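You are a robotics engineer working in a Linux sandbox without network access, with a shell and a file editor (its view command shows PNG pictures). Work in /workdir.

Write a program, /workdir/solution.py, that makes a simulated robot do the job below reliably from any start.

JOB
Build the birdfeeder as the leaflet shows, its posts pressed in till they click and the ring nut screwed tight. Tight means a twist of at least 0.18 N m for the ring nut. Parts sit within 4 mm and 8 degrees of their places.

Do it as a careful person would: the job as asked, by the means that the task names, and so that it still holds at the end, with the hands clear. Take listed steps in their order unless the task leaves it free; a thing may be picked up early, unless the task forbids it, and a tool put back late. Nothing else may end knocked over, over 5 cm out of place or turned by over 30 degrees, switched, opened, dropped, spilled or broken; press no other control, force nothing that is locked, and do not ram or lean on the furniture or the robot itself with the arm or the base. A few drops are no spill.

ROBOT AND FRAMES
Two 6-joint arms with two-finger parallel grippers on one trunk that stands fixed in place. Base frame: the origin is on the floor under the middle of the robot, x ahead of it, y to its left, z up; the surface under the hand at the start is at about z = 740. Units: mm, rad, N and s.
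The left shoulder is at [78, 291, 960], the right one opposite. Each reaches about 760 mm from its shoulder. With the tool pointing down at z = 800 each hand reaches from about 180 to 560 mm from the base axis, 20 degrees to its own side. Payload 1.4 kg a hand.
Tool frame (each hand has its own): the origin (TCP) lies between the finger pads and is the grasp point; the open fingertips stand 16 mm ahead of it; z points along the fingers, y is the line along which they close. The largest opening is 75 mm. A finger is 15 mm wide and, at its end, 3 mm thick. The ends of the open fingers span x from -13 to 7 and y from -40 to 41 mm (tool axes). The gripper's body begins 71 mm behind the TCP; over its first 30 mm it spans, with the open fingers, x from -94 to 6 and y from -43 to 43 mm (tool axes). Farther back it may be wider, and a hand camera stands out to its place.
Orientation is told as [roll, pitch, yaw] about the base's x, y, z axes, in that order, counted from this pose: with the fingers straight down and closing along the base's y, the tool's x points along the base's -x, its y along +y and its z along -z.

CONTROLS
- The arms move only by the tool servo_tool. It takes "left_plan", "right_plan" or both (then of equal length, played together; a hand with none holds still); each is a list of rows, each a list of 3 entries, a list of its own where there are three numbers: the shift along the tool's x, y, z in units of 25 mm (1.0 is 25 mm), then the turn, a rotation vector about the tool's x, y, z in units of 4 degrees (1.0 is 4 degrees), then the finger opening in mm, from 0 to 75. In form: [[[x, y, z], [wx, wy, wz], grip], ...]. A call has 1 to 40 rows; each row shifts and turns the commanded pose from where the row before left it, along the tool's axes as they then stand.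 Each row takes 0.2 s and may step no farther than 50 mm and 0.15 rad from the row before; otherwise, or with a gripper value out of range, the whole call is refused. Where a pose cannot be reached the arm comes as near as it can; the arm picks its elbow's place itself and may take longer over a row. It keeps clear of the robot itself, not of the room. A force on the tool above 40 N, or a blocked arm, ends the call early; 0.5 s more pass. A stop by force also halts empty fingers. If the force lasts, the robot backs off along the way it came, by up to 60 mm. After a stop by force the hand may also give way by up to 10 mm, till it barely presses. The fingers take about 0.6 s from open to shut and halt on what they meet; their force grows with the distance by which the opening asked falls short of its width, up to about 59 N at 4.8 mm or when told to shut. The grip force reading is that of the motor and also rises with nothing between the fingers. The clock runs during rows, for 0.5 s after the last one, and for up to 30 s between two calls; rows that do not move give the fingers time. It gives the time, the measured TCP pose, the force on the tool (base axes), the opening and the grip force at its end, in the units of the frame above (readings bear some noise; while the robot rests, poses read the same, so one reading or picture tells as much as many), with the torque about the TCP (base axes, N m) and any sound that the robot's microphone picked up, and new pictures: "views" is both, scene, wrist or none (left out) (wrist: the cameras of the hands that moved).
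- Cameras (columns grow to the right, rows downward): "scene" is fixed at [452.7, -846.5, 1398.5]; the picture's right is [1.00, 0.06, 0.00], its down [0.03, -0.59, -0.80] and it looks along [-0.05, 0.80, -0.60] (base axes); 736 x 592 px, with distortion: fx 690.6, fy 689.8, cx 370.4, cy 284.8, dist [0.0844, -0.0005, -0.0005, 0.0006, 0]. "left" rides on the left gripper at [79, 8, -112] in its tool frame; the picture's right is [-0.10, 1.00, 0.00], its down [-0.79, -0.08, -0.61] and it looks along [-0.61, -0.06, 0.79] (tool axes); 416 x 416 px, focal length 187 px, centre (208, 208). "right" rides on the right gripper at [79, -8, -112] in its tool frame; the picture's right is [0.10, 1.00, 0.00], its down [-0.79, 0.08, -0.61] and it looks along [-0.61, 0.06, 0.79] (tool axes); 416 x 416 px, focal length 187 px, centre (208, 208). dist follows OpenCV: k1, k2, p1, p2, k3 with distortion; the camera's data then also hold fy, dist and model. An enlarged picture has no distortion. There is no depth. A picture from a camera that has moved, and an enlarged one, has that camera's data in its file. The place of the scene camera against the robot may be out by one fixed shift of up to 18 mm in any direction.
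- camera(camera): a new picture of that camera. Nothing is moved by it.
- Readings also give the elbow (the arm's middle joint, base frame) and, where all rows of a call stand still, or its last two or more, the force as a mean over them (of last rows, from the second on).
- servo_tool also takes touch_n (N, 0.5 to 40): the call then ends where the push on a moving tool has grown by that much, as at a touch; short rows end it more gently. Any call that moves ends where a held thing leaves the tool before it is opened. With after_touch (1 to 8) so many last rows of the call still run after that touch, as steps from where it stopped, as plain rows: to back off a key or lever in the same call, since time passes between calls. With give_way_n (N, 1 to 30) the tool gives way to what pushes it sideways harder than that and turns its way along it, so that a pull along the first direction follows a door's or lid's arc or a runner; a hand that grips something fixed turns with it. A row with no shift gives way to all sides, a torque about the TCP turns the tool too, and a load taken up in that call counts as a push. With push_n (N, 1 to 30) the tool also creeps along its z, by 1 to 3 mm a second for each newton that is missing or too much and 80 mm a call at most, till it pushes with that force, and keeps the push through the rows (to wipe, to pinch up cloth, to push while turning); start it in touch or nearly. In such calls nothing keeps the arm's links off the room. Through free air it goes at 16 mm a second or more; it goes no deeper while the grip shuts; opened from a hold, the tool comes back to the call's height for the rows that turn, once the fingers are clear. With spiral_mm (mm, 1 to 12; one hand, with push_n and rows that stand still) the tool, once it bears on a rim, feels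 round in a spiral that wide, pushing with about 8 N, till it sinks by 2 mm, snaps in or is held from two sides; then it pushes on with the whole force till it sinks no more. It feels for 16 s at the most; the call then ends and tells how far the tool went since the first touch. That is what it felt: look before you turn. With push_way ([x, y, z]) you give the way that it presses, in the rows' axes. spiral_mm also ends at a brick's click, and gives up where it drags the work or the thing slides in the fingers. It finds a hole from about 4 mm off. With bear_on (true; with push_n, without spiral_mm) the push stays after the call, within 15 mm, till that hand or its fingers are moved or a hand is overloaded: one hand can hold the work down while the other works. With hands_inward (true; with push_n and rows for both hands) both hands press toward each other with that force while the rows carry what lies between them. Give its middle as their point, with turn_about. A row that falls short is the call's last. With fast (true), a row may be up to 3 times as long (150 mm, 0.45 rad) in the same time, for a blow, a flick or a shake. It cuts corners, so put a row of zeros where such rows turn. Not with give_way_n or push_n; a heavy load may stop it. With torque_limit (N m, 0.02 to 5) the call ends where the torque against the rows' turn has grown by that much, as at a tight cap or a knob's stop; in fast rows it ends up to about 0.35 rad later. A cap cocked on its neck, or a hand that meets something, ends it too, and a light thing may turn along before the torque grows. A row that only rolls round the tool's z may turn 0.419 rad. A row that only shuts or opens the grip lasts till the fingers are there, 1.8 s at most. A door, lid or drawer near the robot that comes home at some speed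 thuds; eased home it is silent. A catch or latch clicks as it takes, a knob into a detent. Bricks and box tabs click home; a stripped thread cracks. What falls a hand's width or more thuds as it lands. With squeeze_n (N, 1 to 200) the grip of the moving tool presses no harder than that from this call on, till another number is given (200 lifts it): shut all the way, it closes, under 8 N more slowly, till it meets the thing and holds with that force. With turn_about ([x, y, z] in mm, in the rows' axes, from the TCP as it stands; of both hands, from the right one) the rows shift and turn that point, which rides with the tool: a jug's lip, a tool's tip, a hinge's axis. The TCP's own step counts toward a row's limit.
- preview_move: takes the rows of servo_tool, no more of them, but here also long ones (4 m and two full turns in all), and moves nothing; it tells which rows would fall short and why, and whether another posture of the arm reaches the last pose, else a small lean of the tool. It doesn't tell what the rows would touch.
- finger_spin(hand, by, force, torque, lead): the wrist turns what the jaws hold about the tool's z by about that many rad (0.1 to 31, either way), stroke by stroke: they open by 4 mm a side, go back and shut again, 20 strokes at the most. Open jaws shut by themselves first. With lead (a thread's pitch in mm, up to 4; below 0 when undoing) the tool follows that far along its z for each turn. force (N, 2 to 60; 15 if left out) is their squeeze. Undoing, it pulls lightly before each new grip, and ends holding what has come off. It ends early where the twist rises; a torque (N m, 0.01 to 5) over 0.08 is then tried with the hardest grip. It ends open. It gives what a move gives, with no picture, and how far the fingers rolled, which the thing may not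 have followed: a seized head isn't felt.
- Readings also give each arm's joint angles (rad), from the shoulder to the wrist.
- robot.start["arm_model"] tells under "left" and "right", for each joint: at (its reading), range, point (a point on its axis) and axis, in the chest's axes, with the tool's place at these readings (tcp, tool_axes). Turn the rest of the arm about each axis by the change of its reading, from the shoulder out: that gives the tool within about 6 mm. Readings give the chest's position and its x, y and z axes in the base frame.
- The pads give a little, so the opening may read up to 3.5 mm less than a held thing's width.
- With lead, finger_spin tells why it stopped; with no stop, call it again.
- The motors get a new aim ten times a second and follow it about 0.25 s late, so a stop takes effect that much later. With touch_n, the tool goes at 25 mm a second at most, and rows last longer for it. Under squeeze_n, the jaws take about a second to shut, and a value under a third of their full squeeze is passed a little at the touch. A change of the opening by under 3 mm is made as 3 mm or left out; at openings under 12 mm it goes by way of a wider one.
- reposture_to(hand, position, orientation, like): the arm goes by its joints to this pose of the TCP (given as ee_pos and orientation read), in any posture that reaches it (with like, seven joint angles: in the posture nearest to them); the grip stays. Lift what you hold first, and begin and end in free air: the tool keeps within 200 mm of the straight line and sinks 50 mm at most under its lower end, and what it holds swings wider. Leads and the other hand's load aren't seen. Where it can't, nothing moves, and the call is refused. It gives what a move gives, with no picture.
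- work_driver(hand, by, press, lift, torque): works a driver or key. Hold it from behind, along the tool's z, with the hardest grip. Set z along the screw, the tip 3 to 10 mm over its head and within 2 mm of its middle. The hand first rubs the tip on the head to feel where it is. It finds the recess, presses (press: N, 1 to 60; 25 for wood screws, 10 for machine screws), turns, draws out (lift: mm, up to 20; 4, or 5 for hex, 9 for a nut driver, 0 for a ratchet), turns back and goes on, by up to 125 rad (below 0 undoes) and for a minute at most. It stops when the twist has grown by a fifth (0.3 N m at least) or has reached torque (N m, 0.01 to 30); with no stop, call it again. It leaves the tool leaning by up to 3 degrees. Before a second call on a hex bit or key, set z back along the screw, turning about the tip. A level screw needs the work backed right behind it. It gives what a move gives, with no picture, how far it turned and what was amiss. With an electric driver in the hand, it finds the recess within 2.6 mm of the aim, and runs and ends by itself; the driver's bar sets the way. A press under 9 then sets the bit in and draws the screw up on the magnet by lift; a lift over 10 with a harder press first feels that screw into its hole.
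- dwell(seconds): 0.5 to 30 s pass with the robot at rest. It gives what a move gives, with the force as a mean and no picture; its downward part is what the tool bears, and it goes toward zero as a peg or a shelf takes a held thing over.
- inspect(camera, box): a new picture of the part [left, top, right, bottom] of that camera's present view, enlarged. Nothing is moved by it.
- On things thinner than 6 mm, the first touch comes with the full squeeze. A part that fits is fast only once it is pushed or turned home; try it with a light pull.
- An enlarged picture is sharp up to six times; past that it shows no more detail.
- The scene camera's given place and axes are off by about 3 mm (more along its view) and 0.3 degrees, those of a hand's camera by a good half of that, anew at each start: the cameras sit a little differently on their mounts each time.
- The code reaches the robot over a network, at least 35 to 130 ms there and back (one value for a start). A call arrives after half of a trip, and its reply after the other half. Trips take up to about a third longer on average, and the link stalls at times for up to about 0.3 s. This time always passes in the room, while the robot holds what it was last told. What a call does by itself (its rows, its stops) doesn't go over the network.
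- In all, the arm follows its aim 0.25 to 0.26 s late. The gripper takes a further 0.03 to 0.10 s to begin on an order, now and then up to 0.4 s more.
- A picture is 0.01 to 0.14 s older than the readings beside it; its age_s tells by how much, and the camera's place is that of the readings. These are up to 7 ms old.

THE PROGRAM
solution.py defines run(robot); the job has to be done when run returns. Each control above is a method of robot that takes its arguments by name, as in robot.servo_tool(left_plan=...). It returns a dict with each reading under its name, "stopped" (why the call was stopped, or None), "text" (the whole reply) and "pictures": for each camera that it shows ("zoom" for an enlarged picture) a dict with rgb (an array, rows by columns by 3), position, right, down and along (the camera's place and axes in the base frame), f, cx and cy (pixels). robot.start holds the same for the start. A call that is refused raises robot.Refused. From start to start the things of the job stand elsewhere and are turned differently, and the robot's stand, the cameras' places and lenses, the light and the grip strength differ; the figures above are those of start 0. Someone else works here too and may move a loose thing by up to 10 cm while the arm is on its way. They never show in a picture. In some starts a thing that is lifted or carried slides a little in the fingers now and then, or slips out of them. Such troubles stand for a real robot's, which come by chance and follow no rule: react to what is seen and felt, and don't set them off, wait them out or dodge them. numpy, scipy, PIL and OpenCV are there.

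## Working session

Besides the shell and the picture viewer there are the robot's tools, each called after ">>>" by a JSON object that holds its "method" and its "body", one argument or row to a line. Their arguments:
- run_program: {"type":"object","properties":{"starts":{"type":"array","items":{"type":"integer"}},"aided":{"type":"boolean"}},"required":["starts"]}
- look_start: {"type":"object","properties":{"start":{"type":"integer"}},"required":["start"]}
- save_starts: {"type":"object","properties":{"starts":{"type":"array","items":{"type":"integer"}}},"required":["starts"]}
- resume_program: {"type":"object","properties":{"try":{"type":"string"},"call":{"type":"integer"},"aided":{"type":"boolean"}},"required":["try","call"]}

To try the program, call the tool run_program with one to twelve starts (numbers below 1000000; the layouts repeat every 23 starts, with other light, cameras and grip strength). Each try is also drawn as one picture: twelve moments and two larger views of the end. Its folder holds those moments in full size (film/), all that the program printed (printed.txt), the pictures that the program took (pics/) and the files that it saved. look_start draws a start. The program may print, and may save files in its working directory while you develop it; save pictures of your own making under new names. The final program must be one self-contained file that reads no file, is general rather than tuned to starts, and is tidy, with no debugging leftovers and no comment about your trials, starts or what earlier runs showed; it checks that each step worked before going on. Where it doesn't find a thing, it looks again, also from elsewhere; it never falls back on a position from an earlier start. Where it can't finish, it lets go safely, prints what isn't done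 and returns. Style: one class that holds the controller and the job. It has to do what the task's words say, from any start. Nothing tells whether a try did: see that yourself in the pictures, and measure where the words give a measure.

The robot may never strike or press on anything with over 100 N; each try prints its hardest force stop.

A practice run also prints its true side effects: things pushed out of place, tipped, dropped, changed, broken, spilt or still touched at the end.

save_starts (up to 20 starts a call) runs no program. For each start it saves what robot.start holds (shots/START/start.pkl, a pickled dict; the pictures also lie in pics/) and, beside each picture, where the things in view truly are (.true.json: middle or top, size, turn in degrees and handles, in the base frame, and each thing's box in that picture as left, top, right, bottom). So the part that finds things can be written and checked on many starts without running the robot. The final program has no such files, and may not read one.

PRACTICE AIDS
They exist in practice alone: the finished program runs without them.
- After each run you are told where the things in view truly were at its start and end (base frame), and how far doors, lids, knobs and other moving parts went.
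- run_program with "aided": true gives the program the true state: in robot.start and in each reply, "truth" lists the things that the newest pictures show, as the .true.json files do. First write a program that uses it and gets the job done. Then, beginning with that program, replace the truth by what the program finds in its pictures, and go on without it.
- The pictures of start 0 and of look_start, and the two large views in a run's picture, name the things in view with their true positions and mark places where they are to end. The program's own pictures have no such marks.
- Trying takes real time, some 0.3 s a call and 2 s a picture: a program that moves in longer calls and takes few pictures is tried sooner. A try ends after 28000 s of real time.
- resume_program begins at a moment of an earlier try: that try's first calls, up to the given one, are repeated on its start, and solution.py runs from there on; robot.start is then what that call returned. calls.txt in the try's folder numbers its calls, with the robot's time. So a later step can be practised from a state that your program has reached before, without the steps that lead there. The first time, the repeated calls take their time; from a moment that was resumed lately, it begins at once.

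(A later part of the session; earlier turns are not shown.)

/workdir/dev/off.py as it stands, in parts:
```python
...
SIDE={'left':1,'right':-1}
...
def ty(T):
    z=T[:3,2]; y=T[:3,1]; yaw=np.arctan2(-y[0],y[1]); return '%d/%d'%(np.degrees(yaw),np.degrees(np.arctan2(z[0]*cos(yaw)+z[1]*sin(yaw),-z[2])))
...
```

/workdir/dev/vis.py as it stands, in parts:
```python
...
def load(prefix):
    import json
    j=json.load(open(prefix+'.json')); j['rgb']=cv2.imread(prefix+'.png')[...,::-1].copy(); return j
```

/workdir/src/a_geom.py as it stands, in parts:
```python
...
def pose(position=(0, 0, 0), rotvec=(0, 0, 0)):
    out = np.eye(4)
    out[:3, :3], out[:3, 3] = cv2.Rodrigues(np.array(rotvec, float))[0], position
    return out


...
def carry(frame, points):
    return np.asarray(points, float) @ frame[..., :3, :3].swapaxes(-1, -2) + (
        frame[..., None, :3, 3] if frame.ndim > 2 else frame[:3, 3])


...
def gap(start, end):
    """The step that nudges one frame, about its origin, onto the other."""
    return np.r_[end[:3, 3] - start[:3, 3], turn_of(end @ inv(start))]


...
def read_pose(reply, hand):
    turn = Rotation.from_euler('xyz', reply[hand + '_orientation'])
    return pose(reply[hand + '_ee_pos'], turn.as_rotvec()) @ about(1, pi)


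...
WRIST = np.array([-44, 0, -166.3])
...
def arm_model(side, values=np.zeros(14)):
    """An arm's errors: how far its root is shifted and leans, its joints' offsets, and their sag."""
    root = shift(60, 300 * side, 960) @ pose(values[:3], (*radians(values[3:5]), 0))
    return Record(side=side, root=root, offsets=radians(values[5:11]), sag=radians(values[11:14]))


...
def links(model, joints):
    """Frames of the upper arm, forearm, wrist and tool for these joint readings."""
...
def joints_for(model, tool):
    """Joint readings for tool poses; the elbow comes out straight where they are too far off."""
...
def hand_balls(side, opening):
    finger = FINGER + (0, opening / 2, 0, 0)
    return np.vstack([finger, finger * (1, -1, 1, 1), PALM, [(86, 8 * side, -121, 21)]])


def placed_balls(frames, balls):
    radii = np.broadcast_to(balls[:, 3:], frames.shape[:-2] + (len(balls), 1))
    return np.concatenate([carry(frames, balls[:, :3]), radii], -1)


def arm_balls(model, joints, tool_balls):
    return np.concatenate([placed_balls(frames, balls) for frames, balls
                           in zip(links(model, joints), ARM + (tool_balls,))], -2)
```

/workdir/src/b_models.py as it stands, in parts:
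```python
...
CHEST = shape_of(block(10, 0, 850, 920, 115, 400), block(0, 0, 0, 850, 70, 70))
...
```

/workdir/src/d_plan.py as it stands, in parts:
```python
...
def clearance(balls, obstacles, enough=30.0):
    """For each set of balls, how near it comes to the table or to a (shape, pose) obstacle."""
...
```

```bash
cd /workdir; python3 - <<'EOF'
exec(open('/workdir/dev/off.py').read())
import glob
for f in sorted(glob.glob('runs/01[3-9]*/moves.pkl')):
  for m in pickle.load(open(f,'rb')):
    r=m['r']
    ks=[k for k in r if 'reach' in k or 'allow' in k or 'near' in k or 'short' in k]
    if ks:
        h=ks[0].split()[0]; m0=arm_model(SIDE[h]); a=m['aims'][h=='right']
        print(f,m['n'],{k:r[k] for k in ks},r[h+'_ee_pos'],r[h+'_elbow'],ty(read_pose(r,h)),'aim',a[:3,3],ty(a))
        for q in (joints_for(m0,read_pose(r,h)),joints_for(m0,a)):
            L=links(m0,q); print(q,'wrist',L[2][:3,3],carry(L[3],WRIST),'chest',clearance(arm_balls(m0,q[None],hand_balls(SIDE[h],75)),[(CHEST,np.eye(4))],200))
EOF
```

```text
runs/013_start0/moves.pkl 1 {"left joints allow a turn about the tool's z of": [1.92, -2.443]} [248.7, 441.7, 1030.6] [39.8, 285.0, 1220.1] 23/13 aim [ 250.  440. 1030.] 22/14
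[-0.64 -0.17  1.77  1.31  1.51 -0.23] wrist [ 236.98  432.59 1274.54] [ 250.88  443.   1202.6 ] chest [93.38]
[-0.63 -0.18  1.77  1.3   1.51 -0.23] wrist [ 236.99  430.02 1273.83] [ 251.37  440.58 1202.02] chest [93.26]
runs/013_start0/moves.pkl 3 {"right joints allow a turn about the tool's z of": [2.443, -1.92]} [251.2, -441.6, 1029.5] [40.0, -284.8, 1220.0] -22/14 aim [ 250. -440. 1030.] -22/14
[-0.63 -0.17  1.77  1.3   1.52 -0.23] wrist [ 238.19 -430.86 1273.3 ] [ 252.67 -441.5  1201.52] chest [93.36]
[-0.63 -0.18  1.77  1.3   1.51 -0.23] wrist [ 236.99 -430.02 1273.83] [ 251.37 -440.58 1202.02] chest [93.26]
runs/013_start0/moves.pkl 5 {"right joints allow a turn about the tool's z of": [3.316, -1.047]} [353.7, -207.1, 1032.7] [97.1, -290.0, 1223.0] 73/19 aim [ 353.8  -205.94 1032.73] 73/20
[ 0.27  0.07  1.53  1.35  1.28 -0.98] wrist [ 334.85 -225.13 1276.67] [ 348.55 -221.4  1204.05] chest [94.73]
[ 0.27  0.07  1.52  1.35  1.28 -0.99] wrist [ 335.94 -224.51 1276.73] [ 349.39 -220.83 1204.05] chest [94.7]
runs/013_start0/moves.pkl 9 {"right joints allow a turn about the tool's z of": [2.443, -1.92]} [251.0, -438.8, 1029.7] [39.0, -284.0, 1220.1] -22/14 aim [ 250. -440. 1030.] -22/14
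[-0.63 -0.18  1.77  1.3   1.51 -0.23] wrist [ 237.68 -429.84 1273.56] [ 251.99 -440.29 1201.71] chest [93.29]
[-0.63 -0.18  1.77  1.3   1.51 -0.23] wrist [ 236.99 -430.02 1273.83] [ 251.37 -440.58 1202.02] chest [93.26]
runs/013_start0/moves.pkl 10 {"left joints allow a turn about the tool's z of": [0.698, -3.665]} [360.1, 270.6, 904.2] [88.0, 306.0, 1224.0] -67/49 aim [361.71 268.87 903.06] -68/50
[-0.23  0.03  2.21  0.72  0.72 -1.33] wrist [ 311.26  358.6  1118.52] [ 323.85  361.53 1045.65] chest [94.94]
[-0.23  0.04  2.21  0.71  0.71 -1.34] wrist [ 312.27  358.02 1116.48] [ 325.1   360.97 1043.66] chest [94.91]
runs/013_start0/moves.pkl 12 {"left joints allow a turn about the tool's z of": [3.142, -1.047]} [348.4, 76.7, 851.7] [111.9, 233.9, 1216.0] 12/49 aim [349.61  76.66 851.18] 12/49
[0.9  0.24 2.23 0.22 2.33 0.93] wrist [ 234.73   78.36 1060.62] [254.64  53.1  993.98] chest [56.48]
[0.9  0.25 2.23 0.21 2.33 0.94] wrist [ 235.27   77.46 1059.52] [255.13  52.24 992.85] chest [57.77]
runs/013_start0/moves.pkl 14 {"left joints allow a turn about the tool's z of": [3.491, -0.698]} [366.5, 52.1, 980.9] [168.1, 204.9, 1193.1] 32/19 aim [365.95  50.6  979.87] 33/19
[0.72 0.49 1.19 1.41 1.91 1.28] wrist [ 355.83   40.19 1226.04] [ 358.74   37.64 1152.14] chest [82.19]
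[0.72 0.49 1.2  1.41 1.91 1.28] wrist [ 355.56   39.23 1225.07] [ 358.43   36.7  1151.17] chest [82.12]
runs/013_start0/moves.pkl 16 {"left joints allow a turn about the tool's z of": [1.047, -3.142]} [427.6, 118.5, 940.2] [220.2, 209.0, 1167.1] -86/3 aim [427.61 118.69 939.89] -86/3
[ 0.52  0.67  1.08  1.4   1.5  -0.98] wrist [ 437.98   83.86 1182.46] [ 437.5    84.14 1108.46] chest [71.85]
[ 0.52  0.67  1.08  1.4   1.5  -0.99] wrist [ 438.15   83.99 1182.14] [ 437.57   84.32 1108.15] chest [71.83]
runs/013_start0/moves.pkl 18 {"left joints allow a turn about the tool's z of": [1.745, -2.443]} [369.0, 164.6, 846.5] [88.0, 293.0, 1223.9] -45/46 aim [369.9  162.95 847.11] -45/47
[ 0.26  0.03  2.55 -0.17  1.16 -0.37] wrist [ 262.08  246.37 1047.66] [309.67 233.75 992.41] chest [94.94]
[ 0.26  0.03  2.55 -0.18  1.16 -0.36] wrist [ 262.32  245.91 1047.33] [310.23 233.11 992.4 ] chest [94.93]
runs/013_start0/moves.pkl 20 {"left joints allow a turn about the tool's z of": [2.269, -2.094]} [303.5, 164.6, 942.7] [6.9, 330.1, 1211.0] -26/32 aim [304.82 165.58 942.59] -26/31
[ 0.52 -0.31  2.29  0.6   1.6   0.05] wrist [ 223.44  207.36 1169.51] [ 257.71  187.93 1106.87] chest [77.79]
[ 0.51 -0.3   2.28  0.61  1.59  0.05] wrist [ 225.62  207.58 1169.84] [ 259.76  188.54 1107.01] chest [79.12]
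runs/013_start0/moves.pkl 22 {"left joints allow a turn about the tool's z of": [1.571, -2.618]} [367.6, 166.6, 976.5] [114.1, 277.9, 1221.1] -46/17 aim [367.95 167.46 977.26] -46/16
[ 0.39  0.15  1.67  1.06  1.44 -0.39] wrist [ 346.87  181.28 1219.7 ] [ 365.02  173.77 1148.35] chest [93.84]
[ 0.39  0.15  1.66  1.07  1.43 -0.4 ] wrist [ 348.6   182.11 1220.58] [ 366.39  174.84 1149.12] chest [93.76]
runs/013_start0/moves.pkl 24 {"left joints allow a turn about the tool's z of": [0.175, -4.014]} [416.4, 287.5, 901.6] [208.0, 335.1, 1189.1] -86/49 aim [417.44 286.18 902.97] -87/49
[-0.23  0.52  1.59  1.31  0.74 -1.84] wrist [ 442.24  390.5  1113.77] [ 422.35  385.79 1042.65] chest [80.51]
[-0.23  0.52  1.58  1.31  0.73 -1.84] wrist [ 442.89  389.99 1114.56] [ 423.01  385.32 1043.44] chest [80.46]
runs/013_start0/moves.pkl 26 {"left joints allow a turn about the tool's z of": [1.92, -2.443]} [248.0, 428.7, 1027.0] [42.0, 287.9, 1221.0] 23/10 aim [ 247.94  429.24 1027.71] 23/10
[-0.59 -0.16  1.77  1.35  1.54 -0.17] wrist [ 247.69  425.58 1271.32] [ 259.09  433.21 1198.6 ] chest [93.65]
[-0.59 -0.15  1.76  1.35  1.55 -0.17] wrist [ 248.4   425.78 1272.02] [ 259.71  433.33 1199.28] chest [93.7]
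runs/013_start0/moves.pkl 27 {"right joints allow a turn about the tool's z of": [2.618, -1.571]} [358.6, -66.2, 905.2] [83.0, -287.1, 1223.9] 66/49 aim [358.92 -64.88 904.61] 66/50
[ 0.5   0.02  2.3   0.06  1.08 -0.46] wrist [ 275.04 -181.45 1099.88] [ 319.42 -156.99 1045.96] chest [94.97]
[ 0.51  0.03  2.3   0.06  1.08 -0.46] wrist [ 275.47 -180.56 1099.08] [ 319.85 -155.96 1045.21] chest [94.96]
runs/013_start0/moves.pkl 29 {"right joints allow a turn about the tool's z of": [0.698, -0.349]} [346.1, 130.0, 910.0] [170.0, -89.8, 1109.8] -14/33 aim [346.74 128.08 908.61] -14/33
[1.09 0.97 0.7  1.31 2.14 1.29] wrist [ 285.95  131.75 1145.69] [ 291.49  142.34 1072.66] chest [47.23]
[1.09 0.96 0.72 1.3  2.14 1.29] wrist [ 286.24  130.38 1144.14] [ 291.76  140.9  1071.1 ] chest [48.2]
runs/013_start0/moves.pkl 31 {"right joints allow a turn about the tool's z of": [0.349, -0.698]} [467.1, -38.5, 950.9] [255.0, -205.0, 1134.9] 104/34 aim [466.05 -38.13 950.44] 104/34
[ 0.45  0.85  0.76  1.42  0.98 -1.34] wrist [ 477.62  -96.78 1186.55] [ 485.01  -93.19 1113.01] chest [61.18]
[ 0.45  0.84  0.77  1.42  0.97 -1.34] wrist [ 477.7   -97.22 1185.7 ] [ 484.89  -93.73 1112.14] chest [61.33]
runs/013_start0/moves.pkl 33 {"right joints allow a turn about the tool's z of": [1.222, -2.967]} [346.2, 99.1, 858.1] [133.0, -151.0, 1180.0] 5/49 aim [347.01  99.52 859.68] 5/50
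[1.12 0.59 1.71 0.27 2.26 0.82] wrist [ 231.24   49.8  1061.55] [248.8   85.66 999.25] chest [53.77]
[1.12 0.59 1.71 0.27 2.27 0.83] wrist [ 230.53   49.39 1061.85] [248.25  85.7  999.86] chest [54.36]
runs/013_start0/moves.pkl 35 {"right joints allow a turn about the tool's z of": [2.793, -1.222]} [422.8, 41.0, 878.1] [202.8, -188.0, 1169.1] 84/34 aim [423.26  41.49 877.76] 84/35
[ 0.67  0.66  1.4   0.65  1.13 -0.7 ] wrist [ 395.44  -36.87 1106.9 ] [ 420.02  -17.58 1039.82] chest [71.99]
[ 0.66  0.66  1.4   0.65  1.13 -0.71] wrist [ 396.59  -37.2  1106.26] [ 421.18  -18.   1039.16] chest [71.76]
runs/013_start0/moves.pkl 37 {"right joints allow a turn about the tool's z of": [2.094, -2.094]} [369.2, 41.1, 978.7] [174.0, -175.1, 1177.9] 45/20 aim [368.64  40.48 980.9 ] 44/20
[0.83 0.6  1.04 1.14 1.57 0.05] wrist [ 342.66    8.18 1219.3 ] [ 360.02   27.11 1149.91] chest [75.69]
[0.83 0.6  1.03 1.15 1.58 0.05] wrist [ 341.47    8.92 1221.62] [ 358.65   27.78 1152.16] chest [75.65]
runs/013_start0/moves.pkl 39 {"right joints allow a turn about the tool's z of": [2.094, -2.094]} [332.9, 2.2, 948.9] [100.1, -255.9, 1221.1] 45/34 aim [332.59   2.39 950.12] 44/35
[0.83 0.15 1.86 0.53 1.58 0.05] wrist [ 265.78  -72.79 1171.51] [ 294.05  -41.57 1110.66] chest [93.78]
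[0.84 0.14 1.86 0.52 1.58 0.06] wrist [ 264.42  -73.56 1172.09] [ 292.9   -42.01 1111.51] chest [93.87]
runs/013_start0/moves.pkl 41 {"right joints allow a turn about the tool's z of": [1.92, -2.094]} [368.4, 42.9, 858.8] [133.9, -216.9, 1208.1] 45/49 aim [369.57  43.15 858.49] 45/50
[ 0.84  0.35  2.15 -0.23  1.59  0.06] wrist [ 264.22  -72.85 1047.03] [302.1  -30.72 999.43] chest [88.25]
[ 0.84  0.36  2.15 -0.24  1.59  0.06] wrist [ 264.5   -72.59 1046.23] [302.48 -30.36 998.81] chest [88.12]
runs/013_start0/moves.pkl 43 {"right joints allow a turn about the tool's z of": [1.571, -2.618]} [334.9, -83.2, 925.5] [109.8, -258.8, 1220.1] 11/20 aim [334.3  -83.23 926.89] 11/19
[0.68 0.17 1.85 0.8  1.72 0.46] wrist [ 301.78 -103.25 1167.03] [ 319.81  -88.59 1096.77] chest [93.38]
[0.68 0.17 1.84 0.81 1.72 0.47] wrist [ 301.8  -102.54 1168.57] [ 319.54  -88.05 1098.21] chest [93.37]
runs/013_start0/moves.pkl 57 {"right joints allow a turn about the tool's z of": [1.222, -2.967]} [223.9, -70.8, 937.8] [89.8, -263.1, 1223.3] 9/5 aim [222.97 -70.64 938.29] 8/4
[0.88 0.11 1.87 1.09 1.63 0.72] wrist [ 248.02  -70.46 1181.36] [ 251.4   -66.33 1107.55] chest [86.91]
[0.88 0.11 1.86 1.1  1.63 0.73] wrist [ 248.98  -69.74 1181.62] [ 252.02  -66.04 1107.78] chest [86.12]
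runs/013_start0/moves.pkl 66 {"right joints allow a turn about the tool's z of": [1.396, -2.793]} [349.9, -82.4, 987.0] [81.1, -281.0, 1223.9] 2/34 aim [351.36 -82.98 989.05] 1/34
[0.74 0.03 1.82 0.8  1.93 0.62] wrist [ 267.25 -111.11 1214.56] [ 292.94  -87.7  1149.23] chest [94.94]
[0.74 0.02 1.82 0.8  1.94 0.62] wrist [ 265.92 -112.5  1215.38] [ 292.21  -88.56 1150.48] chest [94.97]
runs/013_start0/moves.pkl 71 {"right joints allow a turn about the tool's z of": [2.443, -1.92]} [251.5, -443.9, 1029.4] [43.0, -287.0, 1221.0] -25/13 aim [ 250.59 -442.64 1031.01] -25/13
[-0.64 -0.15  1.76  1.31  1.53 -0.19] wrist [ 241.3  -435.   1273.38] [ 255.01 -445.2  1201.38] chest [93.69]
[-0.64 -0.16  1.75  1.32  1.52 -0.19] wrist [ 240.15 -434.24 1275.  ] [ 253.82 -444.43 1202.99] chest [93.62]
runs/013_start0/moves.pkl 72 {"left joints allow a turn about the tool's z of": [1.571, -2.618]} [397.0, 216.7, 980.8] [83.1, 297.0, 1224.1] -42/31 aim [398.81 217.2  981.34] -42/32
[ 0.15  0.01  1.85  0.82  1.24 -0.51] wrist [ 331.95  259.74 1211.69] [ 364.25  254.95 1145.29] chest [94.99]
[ 0.14  0.02  1.84  0.82  1.24 -0.52] wrist [ 333.19  260.88 1211.91] [ 365.6   256.24 1145.55] chest [94.99]
runs/013_start0/moves.pkl 75 {"left joints allow a turn about the tool's z of": [1.92, -2.443]} [248.0, 430.5, 1027.4] [43.0, 288.9, 1221.0] 23/10 aim [ 247.94  429.24 1027.71] 23/10
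[-0.6  -0.15  1.76  1.35  1.54 -0.18] wrist [ 247.53  427.22 1271.72] [ 258.93  434.95 1199.02] chest [93.7]
[-0.59 -0.15  1.76  1.35  1.55 -0.17] wrist [ 248.4   425.78 1272.02] [ 259.71  433.33 1199.28] chest [93.7]
runs/013_start0/moves.pkl 76 {"right joints allow a turn about the tool's z of": [3.84, -0.349]} [264.4, -391.6, 986.5] [37.1, -282.0, 1219.1] 50/33 aim [ 263.92 -390.36  987.09] 50/34
[-0.68 -0.19  1.98  1.37  0.98 -1.55] wrist [ 234.16 -439.7  1222.91] [ 232.79 -438.59 1148.93] chest [93.09]
[-0.68 -0.19  1.98  1.37  0.97 -1.56] wrist [ 233.61 -439.65 1223.14] [ 231.99 -438.35 1149.17] chest [93.06]
runs/013_start0/moves.pkl 78 {"right joints allow a turn about the tool's z of": [2.443, -1.92]} [250.8, -442.0, 1031.2] [43.0, -287.1, 1220.9] -24/13 aim [ 250.59 -442.64 1031.01] -25/13
[-0.64 -0.16  1.75  1.32  1.52 -0.2 ] wrist [ 240.38 -434.46 1275.23] [ 253.91 -444.55 1203.18] chest [93.65]
[-0.64 -0.16  1.75  1.32  1.52 -0.19] wrist [ 240.15 -434.24 1275.  ] [ 253.82 -444.43 1202.99] chest [93.62]
runs/013_start0/moves.pkl 79 {"left joints allow a turn about the tool's z of": [0.349, -3.84]} [259.2, 379.7, 985.0] [34.2, 281.0, 1219.0] -51/33 aim [260.1  378.37 985.23] -51/33
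[-0.64 -0.2   2.    1.39  0.99 -1.53] wrist [ 236.53  431.51 1221.62] [ 233.77  429.45 1147.7 ] chest [92.84]
[-0.64 -0.2   2.    1.39  0.98 -1.53] wrist [ 237.71  431.23 1221.57] [ 234.78  429.06 1147.66] chest [92.9]
runs/013_start0/moves.pkl 83 {"left joints allow a turn about the tool's z of": [1.92, -2.443]} [246.9, 428.2, 1026.7] [43.0, 287.9, 1220.9] 23/10 aim [ 247.94  429.24 1027.71] 23/10
[-0.59 -0.16  1.77  1.35  1.54 -0.17] wrist [ 247.94  425.59 1271.02] [ 259.    432.99 1198.23] chest [93.66]
[-0.59 -0.15  1.76  1.35  1.55 -0.17] wrist [ 248.4   425.78 1272.02] [ 259.71  433.33 1199.28] chest [93.7]
runs/013_start0/moves.pkl 84 {"right joints allow a turn about the tool's z of": [2.443, -1.571]} [533.5, -206.6, 987.8] [202.1, -282.2, 1192.9] 36/34 aim [ 533.2  -204.65  987.39] 37/34
[ 0.13  0.49  1.25  0.88  1.27 -0.42] wrist [ 451.62 -249.14 1213.33] [ 488.94 -244.29 1149.62] chest [82.36]
[ 0.13  0.48  1.25  0.87  1.27 -0.43] wrist [ 450.85 -247.79 1212.62] [ 488.35 -242.78 1149.02] chest [82.49]
runs/013_start0/moves.pkl 88 {"right joints allow a turn about the tool's z of": [2.443, -1.92]} [253.1, -443.4, 1031.8] [43.0, -288.0, 1221.1] -24/13 aim [ 250.59 -442.64 1031.01] -25/13
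[-0.64 -0.15  1.75  1.31  1.52 -0.2 ] wrist [ 241.14 -434.49 1275.71] [ 255.18 -444.91 1203.8 ] chest [93.69]
[-0.64 -0.16  1.75  1.32  1.52 -0.19] wrist [ 240.15 -434.24 1275.  ] [ 253.82 -444.43 1202.99] chest [93.62]
runs/013_start0/moves.pkl 89 {"left joints allow a turn about the tool's z of": [1.571, -2.618]} [525.8, 204.0, 981.3] [206.0, 279.0, 1191.1] -37/31 aim [527.38 203.13 981.48] -38/32
[ 0.14  0.51  1.23  0.93  1.28 -0.44] wrist [ 455.24  243.74 1211.28] [ 489.23  238.9  1145.73] chest [81.46]
[ 0.14  0.51  1.22  0.93  1.28 -0.44] wrist [ 456.27  243.38 1211.18] [ 490.42  238.5  1145.72] chest [81.23]
runs/013_start0/moves.pkl 91 {"left joints allow a turn about the tool's z of": [1.92, -2.443]} [249.9, 430.6, 1025.4] [44.0, 289.1, 1221.1] 23/10 aim [ 247.94  429.24 1027.71] 23/10
[-0.59 -0.15  1.76  1.34  1.54 -0.17] wrist [ 249.93  427.26 1269.72] [ 261.29  434.86 1196.99] chest [93.8]
[-0.59 -0.15  1.76  1.35  1.55 -0.17] wrist [ 248.4   425.78 1272.02] [ 259.71  433.33 1199.28] chest [93.7]
runs/013_start0/moves.pkl 92 {"right joints allow a turn about the tool's z of": [3.316, -0.873]} [271.8, -438.2, 1033.7] [53.0, -294.8, 1221.8] 25/18 aim [ 272.09 -435.99 1033.32] 25/19
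[-0.62 -0.11  1.7   1.4   1.28 -1.04] wrist [ 252.79 -438.71 1278.43] [ 261.96 -445.31 1205.29] chest [94.36]
[-0.62 -0.11  1.7   1.4   1.27 -1.04] wrist [ 252.63 -437.79 1277.98] [ 261.75 -444.31 1204.83] chest [94.33]
runs/013_start0/moves.pkl 95 {"right joints allow a turn about the tool's z of": [2.443, -1.92]} [251.3, -442.2, 1031.1] [44.8, -288.9, 1220.9] -25/13 aim [ 250.59 -442.64 1031.01] -25/13
[-0.64 -0.15  1.74  1.32  1.52 -0.2 ] wrist [ 242.18 -435.95 1275.21] [ 255.28 -445.73 1203.04] chest [93.79]
[-0.64 -0.16  1.75  1.32  1.52 -0.19] wrist [ 240.15 -434.24 1275.  ] [ 253.82 -444.43 1202.99] chest [93.62]
runs/013_start0/moves.pkl 96 {"left joints allow a turn about the tool's z of": [1.047, -3.316]} [266.6, 424.2, 1031.5] [51.0, 293.9, 1221.9] -26/17 aim [ 267.13  423.06 1031.95] -26/17
[-0.59 -0.12  1.71  1.43  1.29 -1.02] wrist [ 256.25  429.98 1276.67] [ 263.41  434.73 1203.17] chest [94.24]
< truncated lines 114-1426 >
....3, 16.6, 946.7] [152.1, 208.9, 1200.0] 16/34 aim [410.37  17.68 945.59] 16/35
[0.78 0.43 1.47 0.86 2.05 1.  ] wrist [ 329.88   31.59 1177.38] [ 349.12   12.46 1108.53] chest [85.1]
[0.78 0.42 1.49 0.84 2.07 0.99] wrist [ 328.62   32.24 1174.47] [ 348.56   12.36 1106.04] chest [85.3]
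runs/019_start2/moves.pkl 188 {"left joints allow a turn about the tool's z of": [3.142, -1.047]} [406.5, 15.2, 949.3] [153.0, 208.1, 1200.0] 16/33 aim [407.31  16.36 946.18] 16/34
[0.78 0.43 1.45 0.89 2.04 1.  ] wrist [ 331.69   30.73 1181.  ] [ 350.61   11.99 1111.96] chest [84.81]
[0.78 0.43 1.48 0.86 2.05 1.  ] wrist [ 329.89   31.43 1176.86] [ 349.13   12.28 1108.01] chest [85.07]
runs/019_start2/moves.pkl 189 {"left joints allow a turn about the tool's z of": [1.92, -2.443]} [254.4, 450.7, 1038.4] [39.0, 283.2, 1220.0] 24/17 aim [ 254.4   450.39 1034.7 ] 23/18
[-0.67 -0.18  1.74  1.28  1.49 -0.24] wrist [ 230.76  435.27 1281.15] [ 247.42  448.46 1210.27] chest [93.26]
[-0.68 -0.19  1.77  1.26  1.48 -0.25] wrist [ 227.57  434.15 1277.07] [ 244.81  447.96 1206.44] chest [92.94]
runs/019_start2/moves.pkl 190 {"right joints allow a turn about the tool's z of": [4.189, 0.0]} [290.5, -222.1, 943.1] [82.9, -298.0, 1223.9] 111/35 aim [ 290.18 -221.    944.27] 111/35
[ 0.09  0.01  1.99  1.35  0.99 -1.92] wrist [ 329.4  -276.09 1176.65] [ 314.22 -277.44 1104.24] chest [94.99]
[ 0.09  0.01  1.99  1.35  0.98 -1.92] wrist [ 329.32 -275.81 1177.49] [ 313.99 -277.19 1105.1 ] chest [95.]
runs/019_start2/moves.pkl 192 {"right joints allow a turn about the tool's z of": [2.443, -1.92]} [251.6, -436.6, 1030.6] [40.1, -285.9, 1219.9] -21/13 aim [ 250.26 -438.32 1031.59] -22/13
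[-0.62 -0.17  1.76  1.32  1.52 -0.23] wrist [ 241.47 -428.31 1274.64] [ 255.22 -438.03 1202.58] chest [93.46]
[-0.62 -0.17  1.76  1.32  1.52 -0.23] wrist [ 240.61 -429.52 1275.62] [ 254.29 -439.32 1203.56] chest [93.47]
runs/019_start2/moves.pkl 193 {"left joints allow a turn about the tool's z of": [1.571, -2.618]} [534.4, 200.2, 994.4] [194.1, 281.9, 1197.8] -38/37 aim [536.99 200.57 995.8 ] -39/38
[ 0.13  0.45  1.29  0.82  1.24 -0.44] wrist [ 443.57  248.75 1214.96] [ 483.69  243.39 1153.  ] chest [83.97]
[ 0.13  0.44  1.31  0.79  1.24 -0.45] wrist [ 441.3   249.31 1214.29] [ 482.69  243.81 1153.19] chest [84.44]
runs/019_start2/moves.pkl 195 {"left joints allow a turn about the tool's z of": [1.571, -2.618]} [534.1, 200.4, 994.1] [196.0, 281.9, 1197.0] -38/37 aim [534.85 200.57 993.63] -38/37
[ 0.13  0.46  1.27  0.84  1.24 -0.43] wrist [ 445.64  248.73 1215.64] [ 485.1   243.49 1153.27] chest [83.54]
[ 0.13  0.45  1.29  0.82  1.24 -0.44] wrist [ 444.11  249.11 1214.22] [ 484.19  243.8  1152.24] chest [83.88]
runs/019_start2/moves.pkl 196 {"left joints allow a turn about the tool's z of": [1.92, -2.443]} [255.5, 448.6, 1037.4] [38.9, 282.9, 1220.0] 23/17 aim [ 254.4   450.39 1034.7 ] 23/18
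[-0.66 -0.18  1.75  1.28  1.49 -0.24] wrist [ 231.86  433.89 1280.2 ] [ 248.51  446.85 1209.27] chest [93.24]
[-0.68 -0.19  1.77  1.26  1.48 -0.25] wrist [ 227.57  434.15 1277.07] [ 244.81  447.96 1206.44] chest [92.94]
runs/019_start2/moves.pkl 197 {"right joints allow a turn about the tool's z of": [2.618, -1.571]} [533.2, -202.6, 988.7] [202.9, -279.9, 1193.1] 39/34 aim [ 535.05 -201.72  988.65] 39/34
[ 0.14  0.49  1.23  0.89  1.26 -0.47] wrist [ 452.   -245.6  1214.47] [ 488.95 -240.48 1150.56] chest [82.15]
[ 0.14  0.5   1.22  0.89  1.26 -0.47] wrist [ 454.03 -244.94 1214.45] [ 490.93 -239.79 1150.51] chest [81.7]
runs/019_start2/moves.pkl 201 {"right joints allow a turn about the tool's z of": [1.92, -2.443]} [277.3, -215.5, 933.9] [129.1, -278.9, 1218.9] 3/-10 aim [ 276.34 -216.76  935.66] 3/-10
[0.29 0.2  1.84 1.28 1.52 0.22] wrist [ 364.09 -208.8  1161.92] [ 351.42 -212.6  1089.11] chest [92.87]
[0.29 0.19 1.84 1.29 1.52 0.23] wrist [ 363.97 -209.85 1163.36] [ 350.99 -213.7  1090.61] chest [92.92]
runs/019_start2/moves.pkl 204 {"right joints allow a turn about the tool's z of": [2.443, -1.92]} [250.5, -438.1, 1030.8] [39.9, -285.9, 1220.1] -22/13 aim [ 250.26 -438.32 1031.59] -22/13
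[-0.62 -0.17  1.76  1.32  1.53 -0.22] wrist [ 240.7  -428.66 1274.8 ] [ 254.55 -438.52 1202.77] chest [93.43]
[-0.62 -0.17  1.76  1.32  1.52 -0.23] wrist [ 240.61 -429.52 1275.62] [ 254.29 -439.32 1203.56] chest [93.47]
runs/019_start2/moves.pkl 205 {"left joints allow a turn about the tool's z of": [3.491, -0.524]} [522.3, 386.2, 839.6] [269.0, 394.0, 1121.1] 106/-25 aim [526.72 387.34 840.17] 106/-25
[-0.42  0.92  1.2   1.05  1.13  1.41] wrist [ 488.77  492.6  1044.71] [486.76 491.7  970.74] chest [56.87]
[-0.42  0.92  1.19  1.04  1.12  1.42] wrist [ 489.24  493.09 1044.62] [488.44 492.73 970.63] chest [56.67]
runs/019_start2/moves.pkl 207 {"left joints allow a turn about the tool's z of": [3.665, -0.524]} [522.4, 382.8, 813.8] [276.1, 395.9, 1111.0] 105/-26 aim [526.57 383.91 814.9 ] 106/-26
[-0.42  0.96  1.23  0.99  1.12  1.42] wrist [ 490.01  490.95 1017.82] [487.53 489.85 943.87] chest [54.07]
[-0.42  0.96  1.23  0.97  1.11  1.42] wrist [ 489.57  490.86 1018.52] [488.57 490.42 944.53] chest [54.27]
runs/019_start2/moves.pkl 208 {"left joints allow a turn about the tool's z of": [3.665, -0.524]} [521.2, 382.8, 794.6] [279.9, 398.1, 1105.0] 105/-26 aim [526.49 383.93 794.92] 106/-26
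[-0.42  0.99  1.26  0.93  1.12  1.41] wrist [488.84 490.96 998.61] [486.33 489.85 924.67] chest [46.44]
[-0.42  0.99  1.25  0.91  1.11  1.42] wrist [489.5  490.89 998.55] [488.49 490.44 924.56] chest [45.99]
runs/019_start2/moves.pkl 209 {"left joints allow a turn about the tool's z of": [3.665, -0.524]} [526.2, 384.2, 789.9] [281.0, 398.0, 1103.0] 106/-26 aim [531.74 385.06 790.36] 106/-26
[-0.42  1.    1.26  0.9   1.11  1.42] wrist [488.99 490.87 993.69] [488.05 490.45 919.69] chest [40.95]
[-0.42  1.    1.25  0.88  1.11  1.43] wrist [490.15 490.81 993.48] [490.64 491.03 919.49] chest [40.66]
runs/019_start2/moves.pkl 210 {"left joints allow a turn about the tool's z of": [3.665, -0.524]} [526.7, 383.1, 789.8] [281.0, 398.0, 1103.0] 106/-26 aim [531.74 385.06 790.36] 106/-26
[-0.42  1.    1.26  0.89  1.11  1.43] wrist [489.28 489.54 993.7 ] [488.48 489.19 919.71] chest [40.85]
[-0.42  1.    1.25  0.88  1.11  1.43] wrist [490.15 490.81 993.48] [490.64 491.03 919.49] chest [40.66]
runs/019_start2/moves.pkl 211 {"left joints allow a turn about the tool's z of": [3.665, -0.524]} [526.7, 383.1, 789.8] [281.0, 398.0, 1103.0] 106/-26 aim [531.74 385.06 790.36] 106/-26
[-0.42  1.    1.26  0.89  1.11  1.43] wrist [489.28 489.54 993.7 ] [488.48 489.19 919.71] chest [40.85]
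[-0.42  1.    1.25  0.88  1.11  1.43] wrist [490.15 490.81 993.48] [490.64 491.03 919.49] chest [40.66]
runs/019_start2/moves.pkl 212 {"left joints allow a turn about the tool's z of": [3.665, -0.524]} [527.3, 382.8, 804.9] [278.0, 396.1, 1109.0] 106/-26 aim [531.74 385.06 808.36] 106/-26
[-0.41  0.97  1.25  0.93  1.11  1.43] wrist [ 489.9   489.12 1008.9 ] [489.16 488.8  934.91] chest [53.33]
[-0.42  0.97  1.24  0.93  1.11  1.43] wrist [ 490.15  490.81 1011.48] [490.64 491.03 937.49] chest [53.34]
runs/019_start2/moves.pkl 213 {"left joints allow a turn about the tool's z of": [3.665, -0.524]} [522.5, 380.4, 835.5] [269.8, 393.0, 1119.9] 106/-26 aim [526.91 383.06 839.74] 106/-26
[-0.41  0.92  1.22  1.03  1.11  1.43] wrist [ 488.61  488.42 1039.18] [486.56 487.52 965.22] chest [56.98]
[-0.42  0.92  1.21  1.03  1.11  1.43] wrist [ 489.45  489.49 1043.64] [488.67 489.14 969.64] chest [57.04]
runs/019_start2/moves.pkl 214 {"right joints allow a turn about the tool's z of": [2.443, -1.745]} [416.1, 36.6, 1056.0] [120.1, -256.1, 1218.0] 67/57 aim [ 415.92   37.62 1056.88] 67/57
[ 0.63  0.21  1.57  0.43  1.11 -0.31] wrist [ 323.66 -107.14 1225.76] [ 371.72  -71.98 1181.82] chest [92.63]
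[ 0.63  0.21  1.57  0.43  1.11 -0.31] wrist [ 323.91 -106.58 1226.39] [ 371.96  -71.37 1182.5 ] chest [92.58]
runs/019_start2/moves.pkl 216 {"left joints allow a turn about the tool's z of": [1.222, -0.175]} [467.2, 142.2, 1032.5] [194.0, 285.0, 1198.1] 95/-27 aim [ 467.84  141.9  1033.71] 95/-27
[0.11 0.45 1.22 1.34 1.11 1.81] wrist [ 442.51  258.41 1232.76] [ 452.21  257.36 1159.41] chest [84.04]
[0.11 0.44 1.23 1.32 1.12 1.8 ] wrist [ 439.68  257.26 1234.45] [ 450.74  256.02 1161.3 ] chest [84.55]
runs/019_start2/moves.pkl 220 {"left joints allow a turn about the tool's z of": [4.014, -0.175]} [462.7, 140.3, 1021.2] [187.9, 285.1, 1200.9] 95/-27 aim [ 464.25  139.99 1021.93] 95/-27
[0.11 0.42 1.3  1.28 1.11 1.81] wrist [ 437.56  256.74 1221.28] [ 447.61  255.59 1147.97] chest [85.25]
[0.12 0.41 1.32 1.25 1.11 1.81] wrist [ 434.86  256.59 1221.46] [ 446.48  255.25 1148.39] chest [85.76]
runs/019_start2/moves.pkl 223 {"left joints allow a turn about the tool's z of": [4.014, -0.175]} [464.8, 140.3, 1015.8] [185.7, 286.0, 1201.1] 95/-27 aim [ 465.18  140.04 1016.58] 95/-28
[0.11 0.42 1.34 1.23 1.1  1.81] wrist [ 436.29  257.21 1215.12] [ 447.57  255.92 1142.  ] chest [85.59]
[0.12 0.4  1.37 1.19 1.11 1.81] wrist [ 431.33  257.1  1215.15] [ 444.6   255.57 1142.37] chest [86.49]
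runs/019_start2/moves.pkl 224 {"left joints allow a turn about the tool's z of": [4.014, -0.175]} [463.5, 139.2, 1016.6] [182.0, 286.1, 1203.0] 95/-28 aim [ 464.37  138.6  1017.09] 95/-28
[0.12 0.4  1.36 1.21 1.11 1.81] wrist [ 432.62  256.42 1215.42] [ 444.86  254.98 1142.45] chest [86.24]
[0.12 0.39 1.38 1.19 1.11 1.81] wrist [ 429.33  255.76 1215.47] [ 443.16  254.1  1142.79] chest [86.81]
runs/019_start2/moves.pkl 225 {"left joints allow a turn about the tool's z of": [4.014, -0.175]} [462.7, 138.9, 1007.0] [182.0, 286.1, 1203.0] 95/-28 aim [ 464.37  138.6  1007.35] 95/-28
[0.12 0.4  1.4  1.17 1.1  1.81] wrist [ 432.09  256.16 1205.82] [ 444.29  254.72 1132.85] chest [86.38]
[0.12 0.39 1.42 1.15 1.11 1.81] wrist [ 429.33  255.76 1205.73] [ 443.16  254.1  1133.05] chest [86.85]
runs/019_start2/moves.pkl 226 {"left joints allow a turn about the tool's z of": [4.014, -0.175]} [461.1, 137.4, 853.2] [219.0, 280.8, 1184.0] 95/-27 aim [463.3  138.   852.41] 95/-27
[0.12 0.56 1.8  0.63 1.11 1.82] wrist [ 432.64  254.22 1052.72] [444.12 252.81 979.63] chest [78.88]
[0.12 0.56 1.8  0.62 1.11 1.82] wrist [ 433.6   255.02 1051.58] [445.49 253.59 978.56] chest [78.63]
runs/019_start2/moves.pkl 227 {"left joints allow a turn about the tool's z of": [4.014, -0.175]} [461.5, 137.6, 853.0] [220.0, 281.0, 1183.1] 95/-27 aim [463.3  138.   852.41] 95/-27
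[0.12 0.56 1.79 0.64 1.11 1.82] wrist [ 434.21  254.15 1052.87] [445.24 252.8  979.71] chest [78.64]
[0.12 0.56 1.8  0.62 1.11 1.82] wrist [ 433.6   255.02 1051.58] [445.49 253.59 978.56] chest [78.63]
runs/019_start2/moves.pkl 228 {"left joints allow a turn about the tool's z of": [4.014, -0.175]} [461.6, 137.6, 853.0] [220.0, 279.9, 1182.8] 95/-27 aim [463.3  138.   852.41] 95/-27
[0.12 0.56 1.79 0.64 1.11 1.82] wrist [ 434.32  254.15 1052.87] [445.34 252.8  979.71] chest [78.62]
[0.12 0.56 1.8  0.62 1.11 1.82] wrist [ 433.6   255.02 1051.58] [445.49 253.59 978.56] chest [78.63]
runs/019_start2/moves.pkl 229 {"left joints allow a turn about the tool's z of": [1.571, -0.175]} [462.5, 137.7, 1032.4] [187.1, 284.8, 1200.8] 95/-27 aim [ 464.09  138.95 1033.8 ] 95/-27
[0.12 0.42 1.27 1.31 1.11 1.82] wrist [ 435.4   254.36 1232.18] [ 446.33  253.03 1159.01] chest [85.4]
[0.12 0.42 1.27 1.29 1.11 1.81] wrist [ 434.4   255.92 1232.99] [ 446.23  254.53 1159.95] chest [85.61]
runs/019_start2/moves.pkl 231 {"right joints allow a turn about the tool's z of": [2.443, -1.92]} [250.8, -437.2, 1029.9] [40.0, -285.0, 1220.0] -22/13 aim [ 250.26 -438.32 1031.59] -22/13
[-0.62 -0.17  1.77  1.31  1.52 -0.23] wrist [ 240.48 -428.77 1273.92] [ 254.25 -438.6  1201.88] chest [93.41]
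[-0.62 -0.17  1.76  1.32  1.52 -0.23] wrist [ 240.61 -429.52 1275.62] [ 254.29 -439.32 1203.56] chest [93.47]
runs/019_start2/moves.pkl 232 {"left joints allow a turn about the tool's z of": [2.793, -1.396]} [521.4, -50.3, 918.9] [239.1, 149.1, 1114.0] 0/35 aim [525.34 -48.05 917.7 ] 0/36
[0.7  0.95 0.74 0.91 1.91 0.64] wrist [ 431.    -13.13 1142.59] [ 460.08  -37.67 1079.12] chest [50.54]
[0.7  0.95 0.77 0.88 1.93 0.63] wrist [ 430.89  -12.53 1139.71] [ 460.6   -37.57 1076.73] chest [51.02]
runs/019_start2/moves.pkl 234 {"left joints allow a turn about the tool's z of": [2.793, -1.396]} [522.4, -53.1, 893.6] [240.9, 145.9, 1110.1] 0/35 aim [527.31 -50.64 893.15] 1/36
[0.7  0.97 0.81 0.83 1.91 0.65] wrist [ 433.33  -16.51 1117.95] [ 461.99  -40.81 1054.2 ] chest [49.25]
[0.7  0.97 0.82 0.81 1.93 0.64] wrist [ 433.94  -15.48 1115.73] [ 463.3   -40.26 1052.48] chest [49.43]
runs/019_start2/moves.pkl 235 {"left joints allow a turn about the tool's z of": [2.793, -1.396]} [522.4, -52.9, 871.0] [242.1, 145.8, 1109.1] 0/35 aim [527.22 -50.56 873.15] 1/36
[0.7  0.97 0.89 0.75 1.91 0.65] wrist [ 433.79  -16.75 1095.6 ] [ 462.31  -40.92 1031.74] chest [48.87]
[0.7  0.97 0.9  0.73 1.93 0.64] wrist [ 433.85  -15.4  1095.73] [ 463.21  -40.18 1032.48] chest [49.31]
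runs/019_start2/moves.pkl 236 {"left joints allow a turn about the tool's z of": [2.793, -1.396]} [526.5, -50.4, 867.7] [241.9, 147.1, 1109.2] 1/36 aim [531.92 -48.12 870.41] 1/38
[0.7  0.97 0.92 0.71 1.93 0.65] wrist [ 433.64  -15.46 1090.55] [ 462.84  -40.11 1027.18] chest [49.2]
[0.7  0.96 0.93 0.69 1.95 0.64] wrist [ 433.86  -14.02 1090.85] [ 464.07  -39.39 1028.24] chest [49.61]
runs/019_start2/moves.pkl 237 {"left joints allow a turn about the tool's z of": [2.793, -1.396]} [526.5, -50.4, 868.3] [241.0, 146.9, 1110.0] 1/36 aim [531.92 -48.12 870.41] 1/38
[0.7  0.97 0.92 0.71 1.93 0.65] wrist [ 433.4   -15.24 1091.01] [ 462.68  -39.96 1027.7 ] chest [49.37]
[0.7  0.96 0.93 0.69 1.95 0.64] wrist [ 433.86  -14.02 1090.85] [ 464.07  -39.39 1028.24] chest [49.61]
runs/019_start2/moves.pkl 238 {"left joints allow a turn about the tool's z of": [2.793, -1.396]} [526.5, -50.4, 868.3] [241.0, 146.9, 1110.0] 1/36 aim [531.92 -48.12 870.41] 1/38
[0.7  0.97 0.92 0.71 1.93 0.65] wrist [ 433.49  -15.62 1091.09] [ 462.69  -40.29 1027.73] chest [49.22]
[0.7  0.96 0.93 0.69 1.95 0.64] wrist [ 433.86  -14.02 1090.85] [ 464.07  -39.39 1028.24] chest [49.61]
runs/019_start2/moves.pkl 239 {"left joints allow a turn about the tool's z of": [2.793, -1.396]} [528.1, -52.1, 888.0] [241.1, 146.9, 1111.1] 1/37 aim [531.92 -48.12 888.41] 1/38
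[0.7  0.96 0.85 0.77 1.93 0.65] wrist [ 433.38  -15.63 1109.81] [ 463.09  -40.75 1046.86] chest [49.63]
[0.7  0.96 0.86 0.76 1.95 0.64] wrist [ 433.86  -14.02 1108.85] [ 464.07  -39.39 1046.24] chest [50.01]
runs/019_start2/moves.pkl 240 {"left joints allow a turn about the tool's z of": [0.524, -1.396]} [525.3, -53.1, 918.8] [244.1, 145.2, 1104.9] 1/36 aim [526.73 -50.62 918.3 ] 1/36
[0.7  0.99 0.67 0.94 1.92 0.65] wrist [ 433.99  -16.68 1142.18] [ 463.03  -41.27 1078.72] chest [47.51]
[0.7  0.98 0.69 0.92 1.93 0.65] wrist [ 433.73  -15.84 1141.1 ] [ 462.93  -40.51 1077.74] chest [48.15]
```

```bash
cd /workdir; python3 - <<'EOF' | head -20 | cut -c1-260
exec(open('/workdir/dev/off.py').read())
import glob
for f in sorted(glob.glob('runs/01[3-9]*/moves.pkl')):
  for m in pickle.load(open(f,'rb')):
    r=m['r']
    ks=[k for k in r if 'reach' in k]
    if ks:
        h=ks[0].split()[0]; m0=arm_model(SIDE[h]); a=m['aims'][h=='right']
        print(f,m['n'],{k:r[k] for k in ks})
        q=joints_for(m0,read_pose(r,h)); print(r[h+'_ee_pos'],ty(read_pose(r,h)),'aim',a[:3,3],ty(a),q,joints_for(m0,a),'chest',clearance(arm_balls(m0,q[None],hand_balls(SIDE[h],75)),[(CHEST,np.eye(4))],200))
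EOF
```

```text
runs/015_start1/moves.pkl 69 {'left hand out of reach, approached as far as the arm can': "row 6 (row 6: the arm would meet the robot's body; short by 10.0 mm and 0.122 rad)"}
[218.1, 438.8, 892.7] 58/31 aim [202.42 365.79 883.81] 1/18 [-0.54 -0.49  2.58  0.59  1.9   0.38] [-0.42 -0.57  2.61  0.8   1.49 -0.38] chest [17.07]
runs/019_start1/moves.pkl 67 {'left hand out of reach, approached as far as the arm can': "row 6 (row 6: the arm would meet the robot's body; short by 15.0 mm and 0.122 rad)"}
[223.5, 425.6, 890.9] 57/30 aim [207.66 355.39 883.62] 21/19 [-0.49 -0.5   2.59  0.6   1.89  0.42] [-0.3  -0.58  2.61  0.78  1.64  0.06] chest [17.77]
runs/019_start2/moves.pkl 136 {'left hand out of reach, approached as far as the arm can': "row 9 (row 9: the arm would meet the robot's body; short by 8.0 mm and 0.105 rad)"}
[224.3, 380.5, 875.8] 40/15 aim [199.43 476.27 863.34] -4/51 [-0.29 -0.29  2.49  0.76  1.85  0.37] [-1.37 -0.23  2.65  0.53  0.68 -1.38] chest [31.32]
runs/019_start2/moves.pkl 139 {'left hand out of reach, approached as far as the arm can': 'row 2 (row 2: joint 4 at its end (1 is at the shoulder); short by 4.0 mm and 0.052 rad)'}
[318.5, 336.6, 845.1] 82/-5 aim [254.74 421.21 905.12] 92/34 [-0.21  0.75  1.57  1.49  1.71  1.3 ] [-0.32 -0.33  2.43  0.78  2.13  1.23] chest [68.48]
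runs/019_start2/moves.pkl 142 {'left hand out of reach, approached as far as the arm can': 'row 1 (row 1: joint 4 at its end (1 is at the shoulder); short by 10.0 mm and 0.087 rad)'}
[317.9, 335.7, 843.8] 81/-5 aim [318.93 335.1  845.5 ] 82/-5 [-0.21  0.76  1.56  1.49  1.71  1.3 ] [-0.21  0.75  1.56  1.49  1.71  1.3 ] chest [68.16]
runs/019_start2/moves.pkl 154 {'left hand out of reach, approached as far as the arm can': 'row 1 (row 1: joint 4 at its end (1 is at the shoulder); short by 4.0 mm and 0.035 rad)'}
[275.7, 374.8, 996.5] 4/-9 aim [275.44 374.69 995.12] 4/-9 [-0.28  0.15  1.64  1.52  1.6  -0.2 ] [-0.28  0.14  1.66  1.51  1.59 -0.2 ] chest [93.78]
```

```bash
cd /workdir; python3 - <<'EOF' | head -40 | cut -c1-200
exec(open('/workdir/dev/off.py').read())
import glob,re
def rows(p):
    T=np.eye(4); out=[]
    for a,b,c in p: T=T@pose(np.array(a)*25,np.array(b)*radians(4)); out.append(T)
    return out
for f in ('runs/015_start1/moves.pkl','runs/019_start1/moves.pkl'):
    M=[m for m in pickle.load(open(f,'rb')) if 'left_plan' in m['k']]
    for a,m,n in zip(M,M[1:],M[2:]):
        ks=[k for k in m['r'] if 'reach' in k]
        if ks:
            row=int(re.findall(r'row (\d+)',m['r'][ks[0]])[0]); R=rows(m['k']['left_plan']); N=rows(n['k']['left_plan'])[-1]
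            for tag,s in (('row',a['aims'][0]@R[row-1]),('prev',a['aims'][0]@R[row-2]),('read',read_pose(m['r'],'left'))):
                d=gap(s@N,read_pose(n['r'],'left')); print(tag,d[:3],np.degrees(d[3:]))
D=[]
for f in sorted(glob.glob('runs/01[3-9]*/moves.pkl')):
  for m in pickle.load(open(f,'rb')):
    r=m['r']
    for h in SIDE:
      if h+'_plan' in m['k']:
        B=placed_balls(read_pose(r,h),hand_balls(SIDE[h],75)); d=norm(B[:,:3]-(60,300*SIDE[h],960),axis=1)-B[:,3]
        D.append((d.min(),d.argmin()-len(B),any('reach' in k for k in r),*B[d.argmin(),:3]))
for d in sorted(D)[:12]: print(np.array(d,float))
EOF
```

```text
row [-5.17  3.56  2.08] [ 1.89 -2.76  8.01]
prev [-0.2   0.13  0.48] [ 0.39 -0.9   1.62]
read [ 1.15 -2.38 -0.92] [-0.54  0.02 -0.78]
row [-8.45 10.52  2.18] [ 1.66 -1.38  7.02]
prev [-1.5  -0.86 -1.18] [-0.22  0.34  0.34]
read [-1.43 -2.78 -2.33] [-0.74  0.88 -0.91]
[ 62.54  -1.     1.   143.02 298.12 969.12]
[ 68.02  -1.     1.   147.65 313.   951.47]
[ 68.17  -1.     1.   145.71 323.25 951.94]
[ 80.78  -1.     0.    71.34 401.11 962.64]
[  82.35   -1.      0.     62.63  366.41 1039.14]
[ 83.43  -1.     0.   144.18 353.53 990.9 ]
[  85.4    -1.      0.    144.67 -355.15  993.33]
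[ 94.43 -46.     0.   136.89 369.9  983.  ]
[ 97.77  -1.     0.   168.72 324.3  918.83]
[ 98.5   -1.     0.   169.76 324.73 919.72]
[100.66 -47.     0.   168.11 306.42 928.97]
[ 106.97   -1.      0.     78.76  413.73 1015.59]
```

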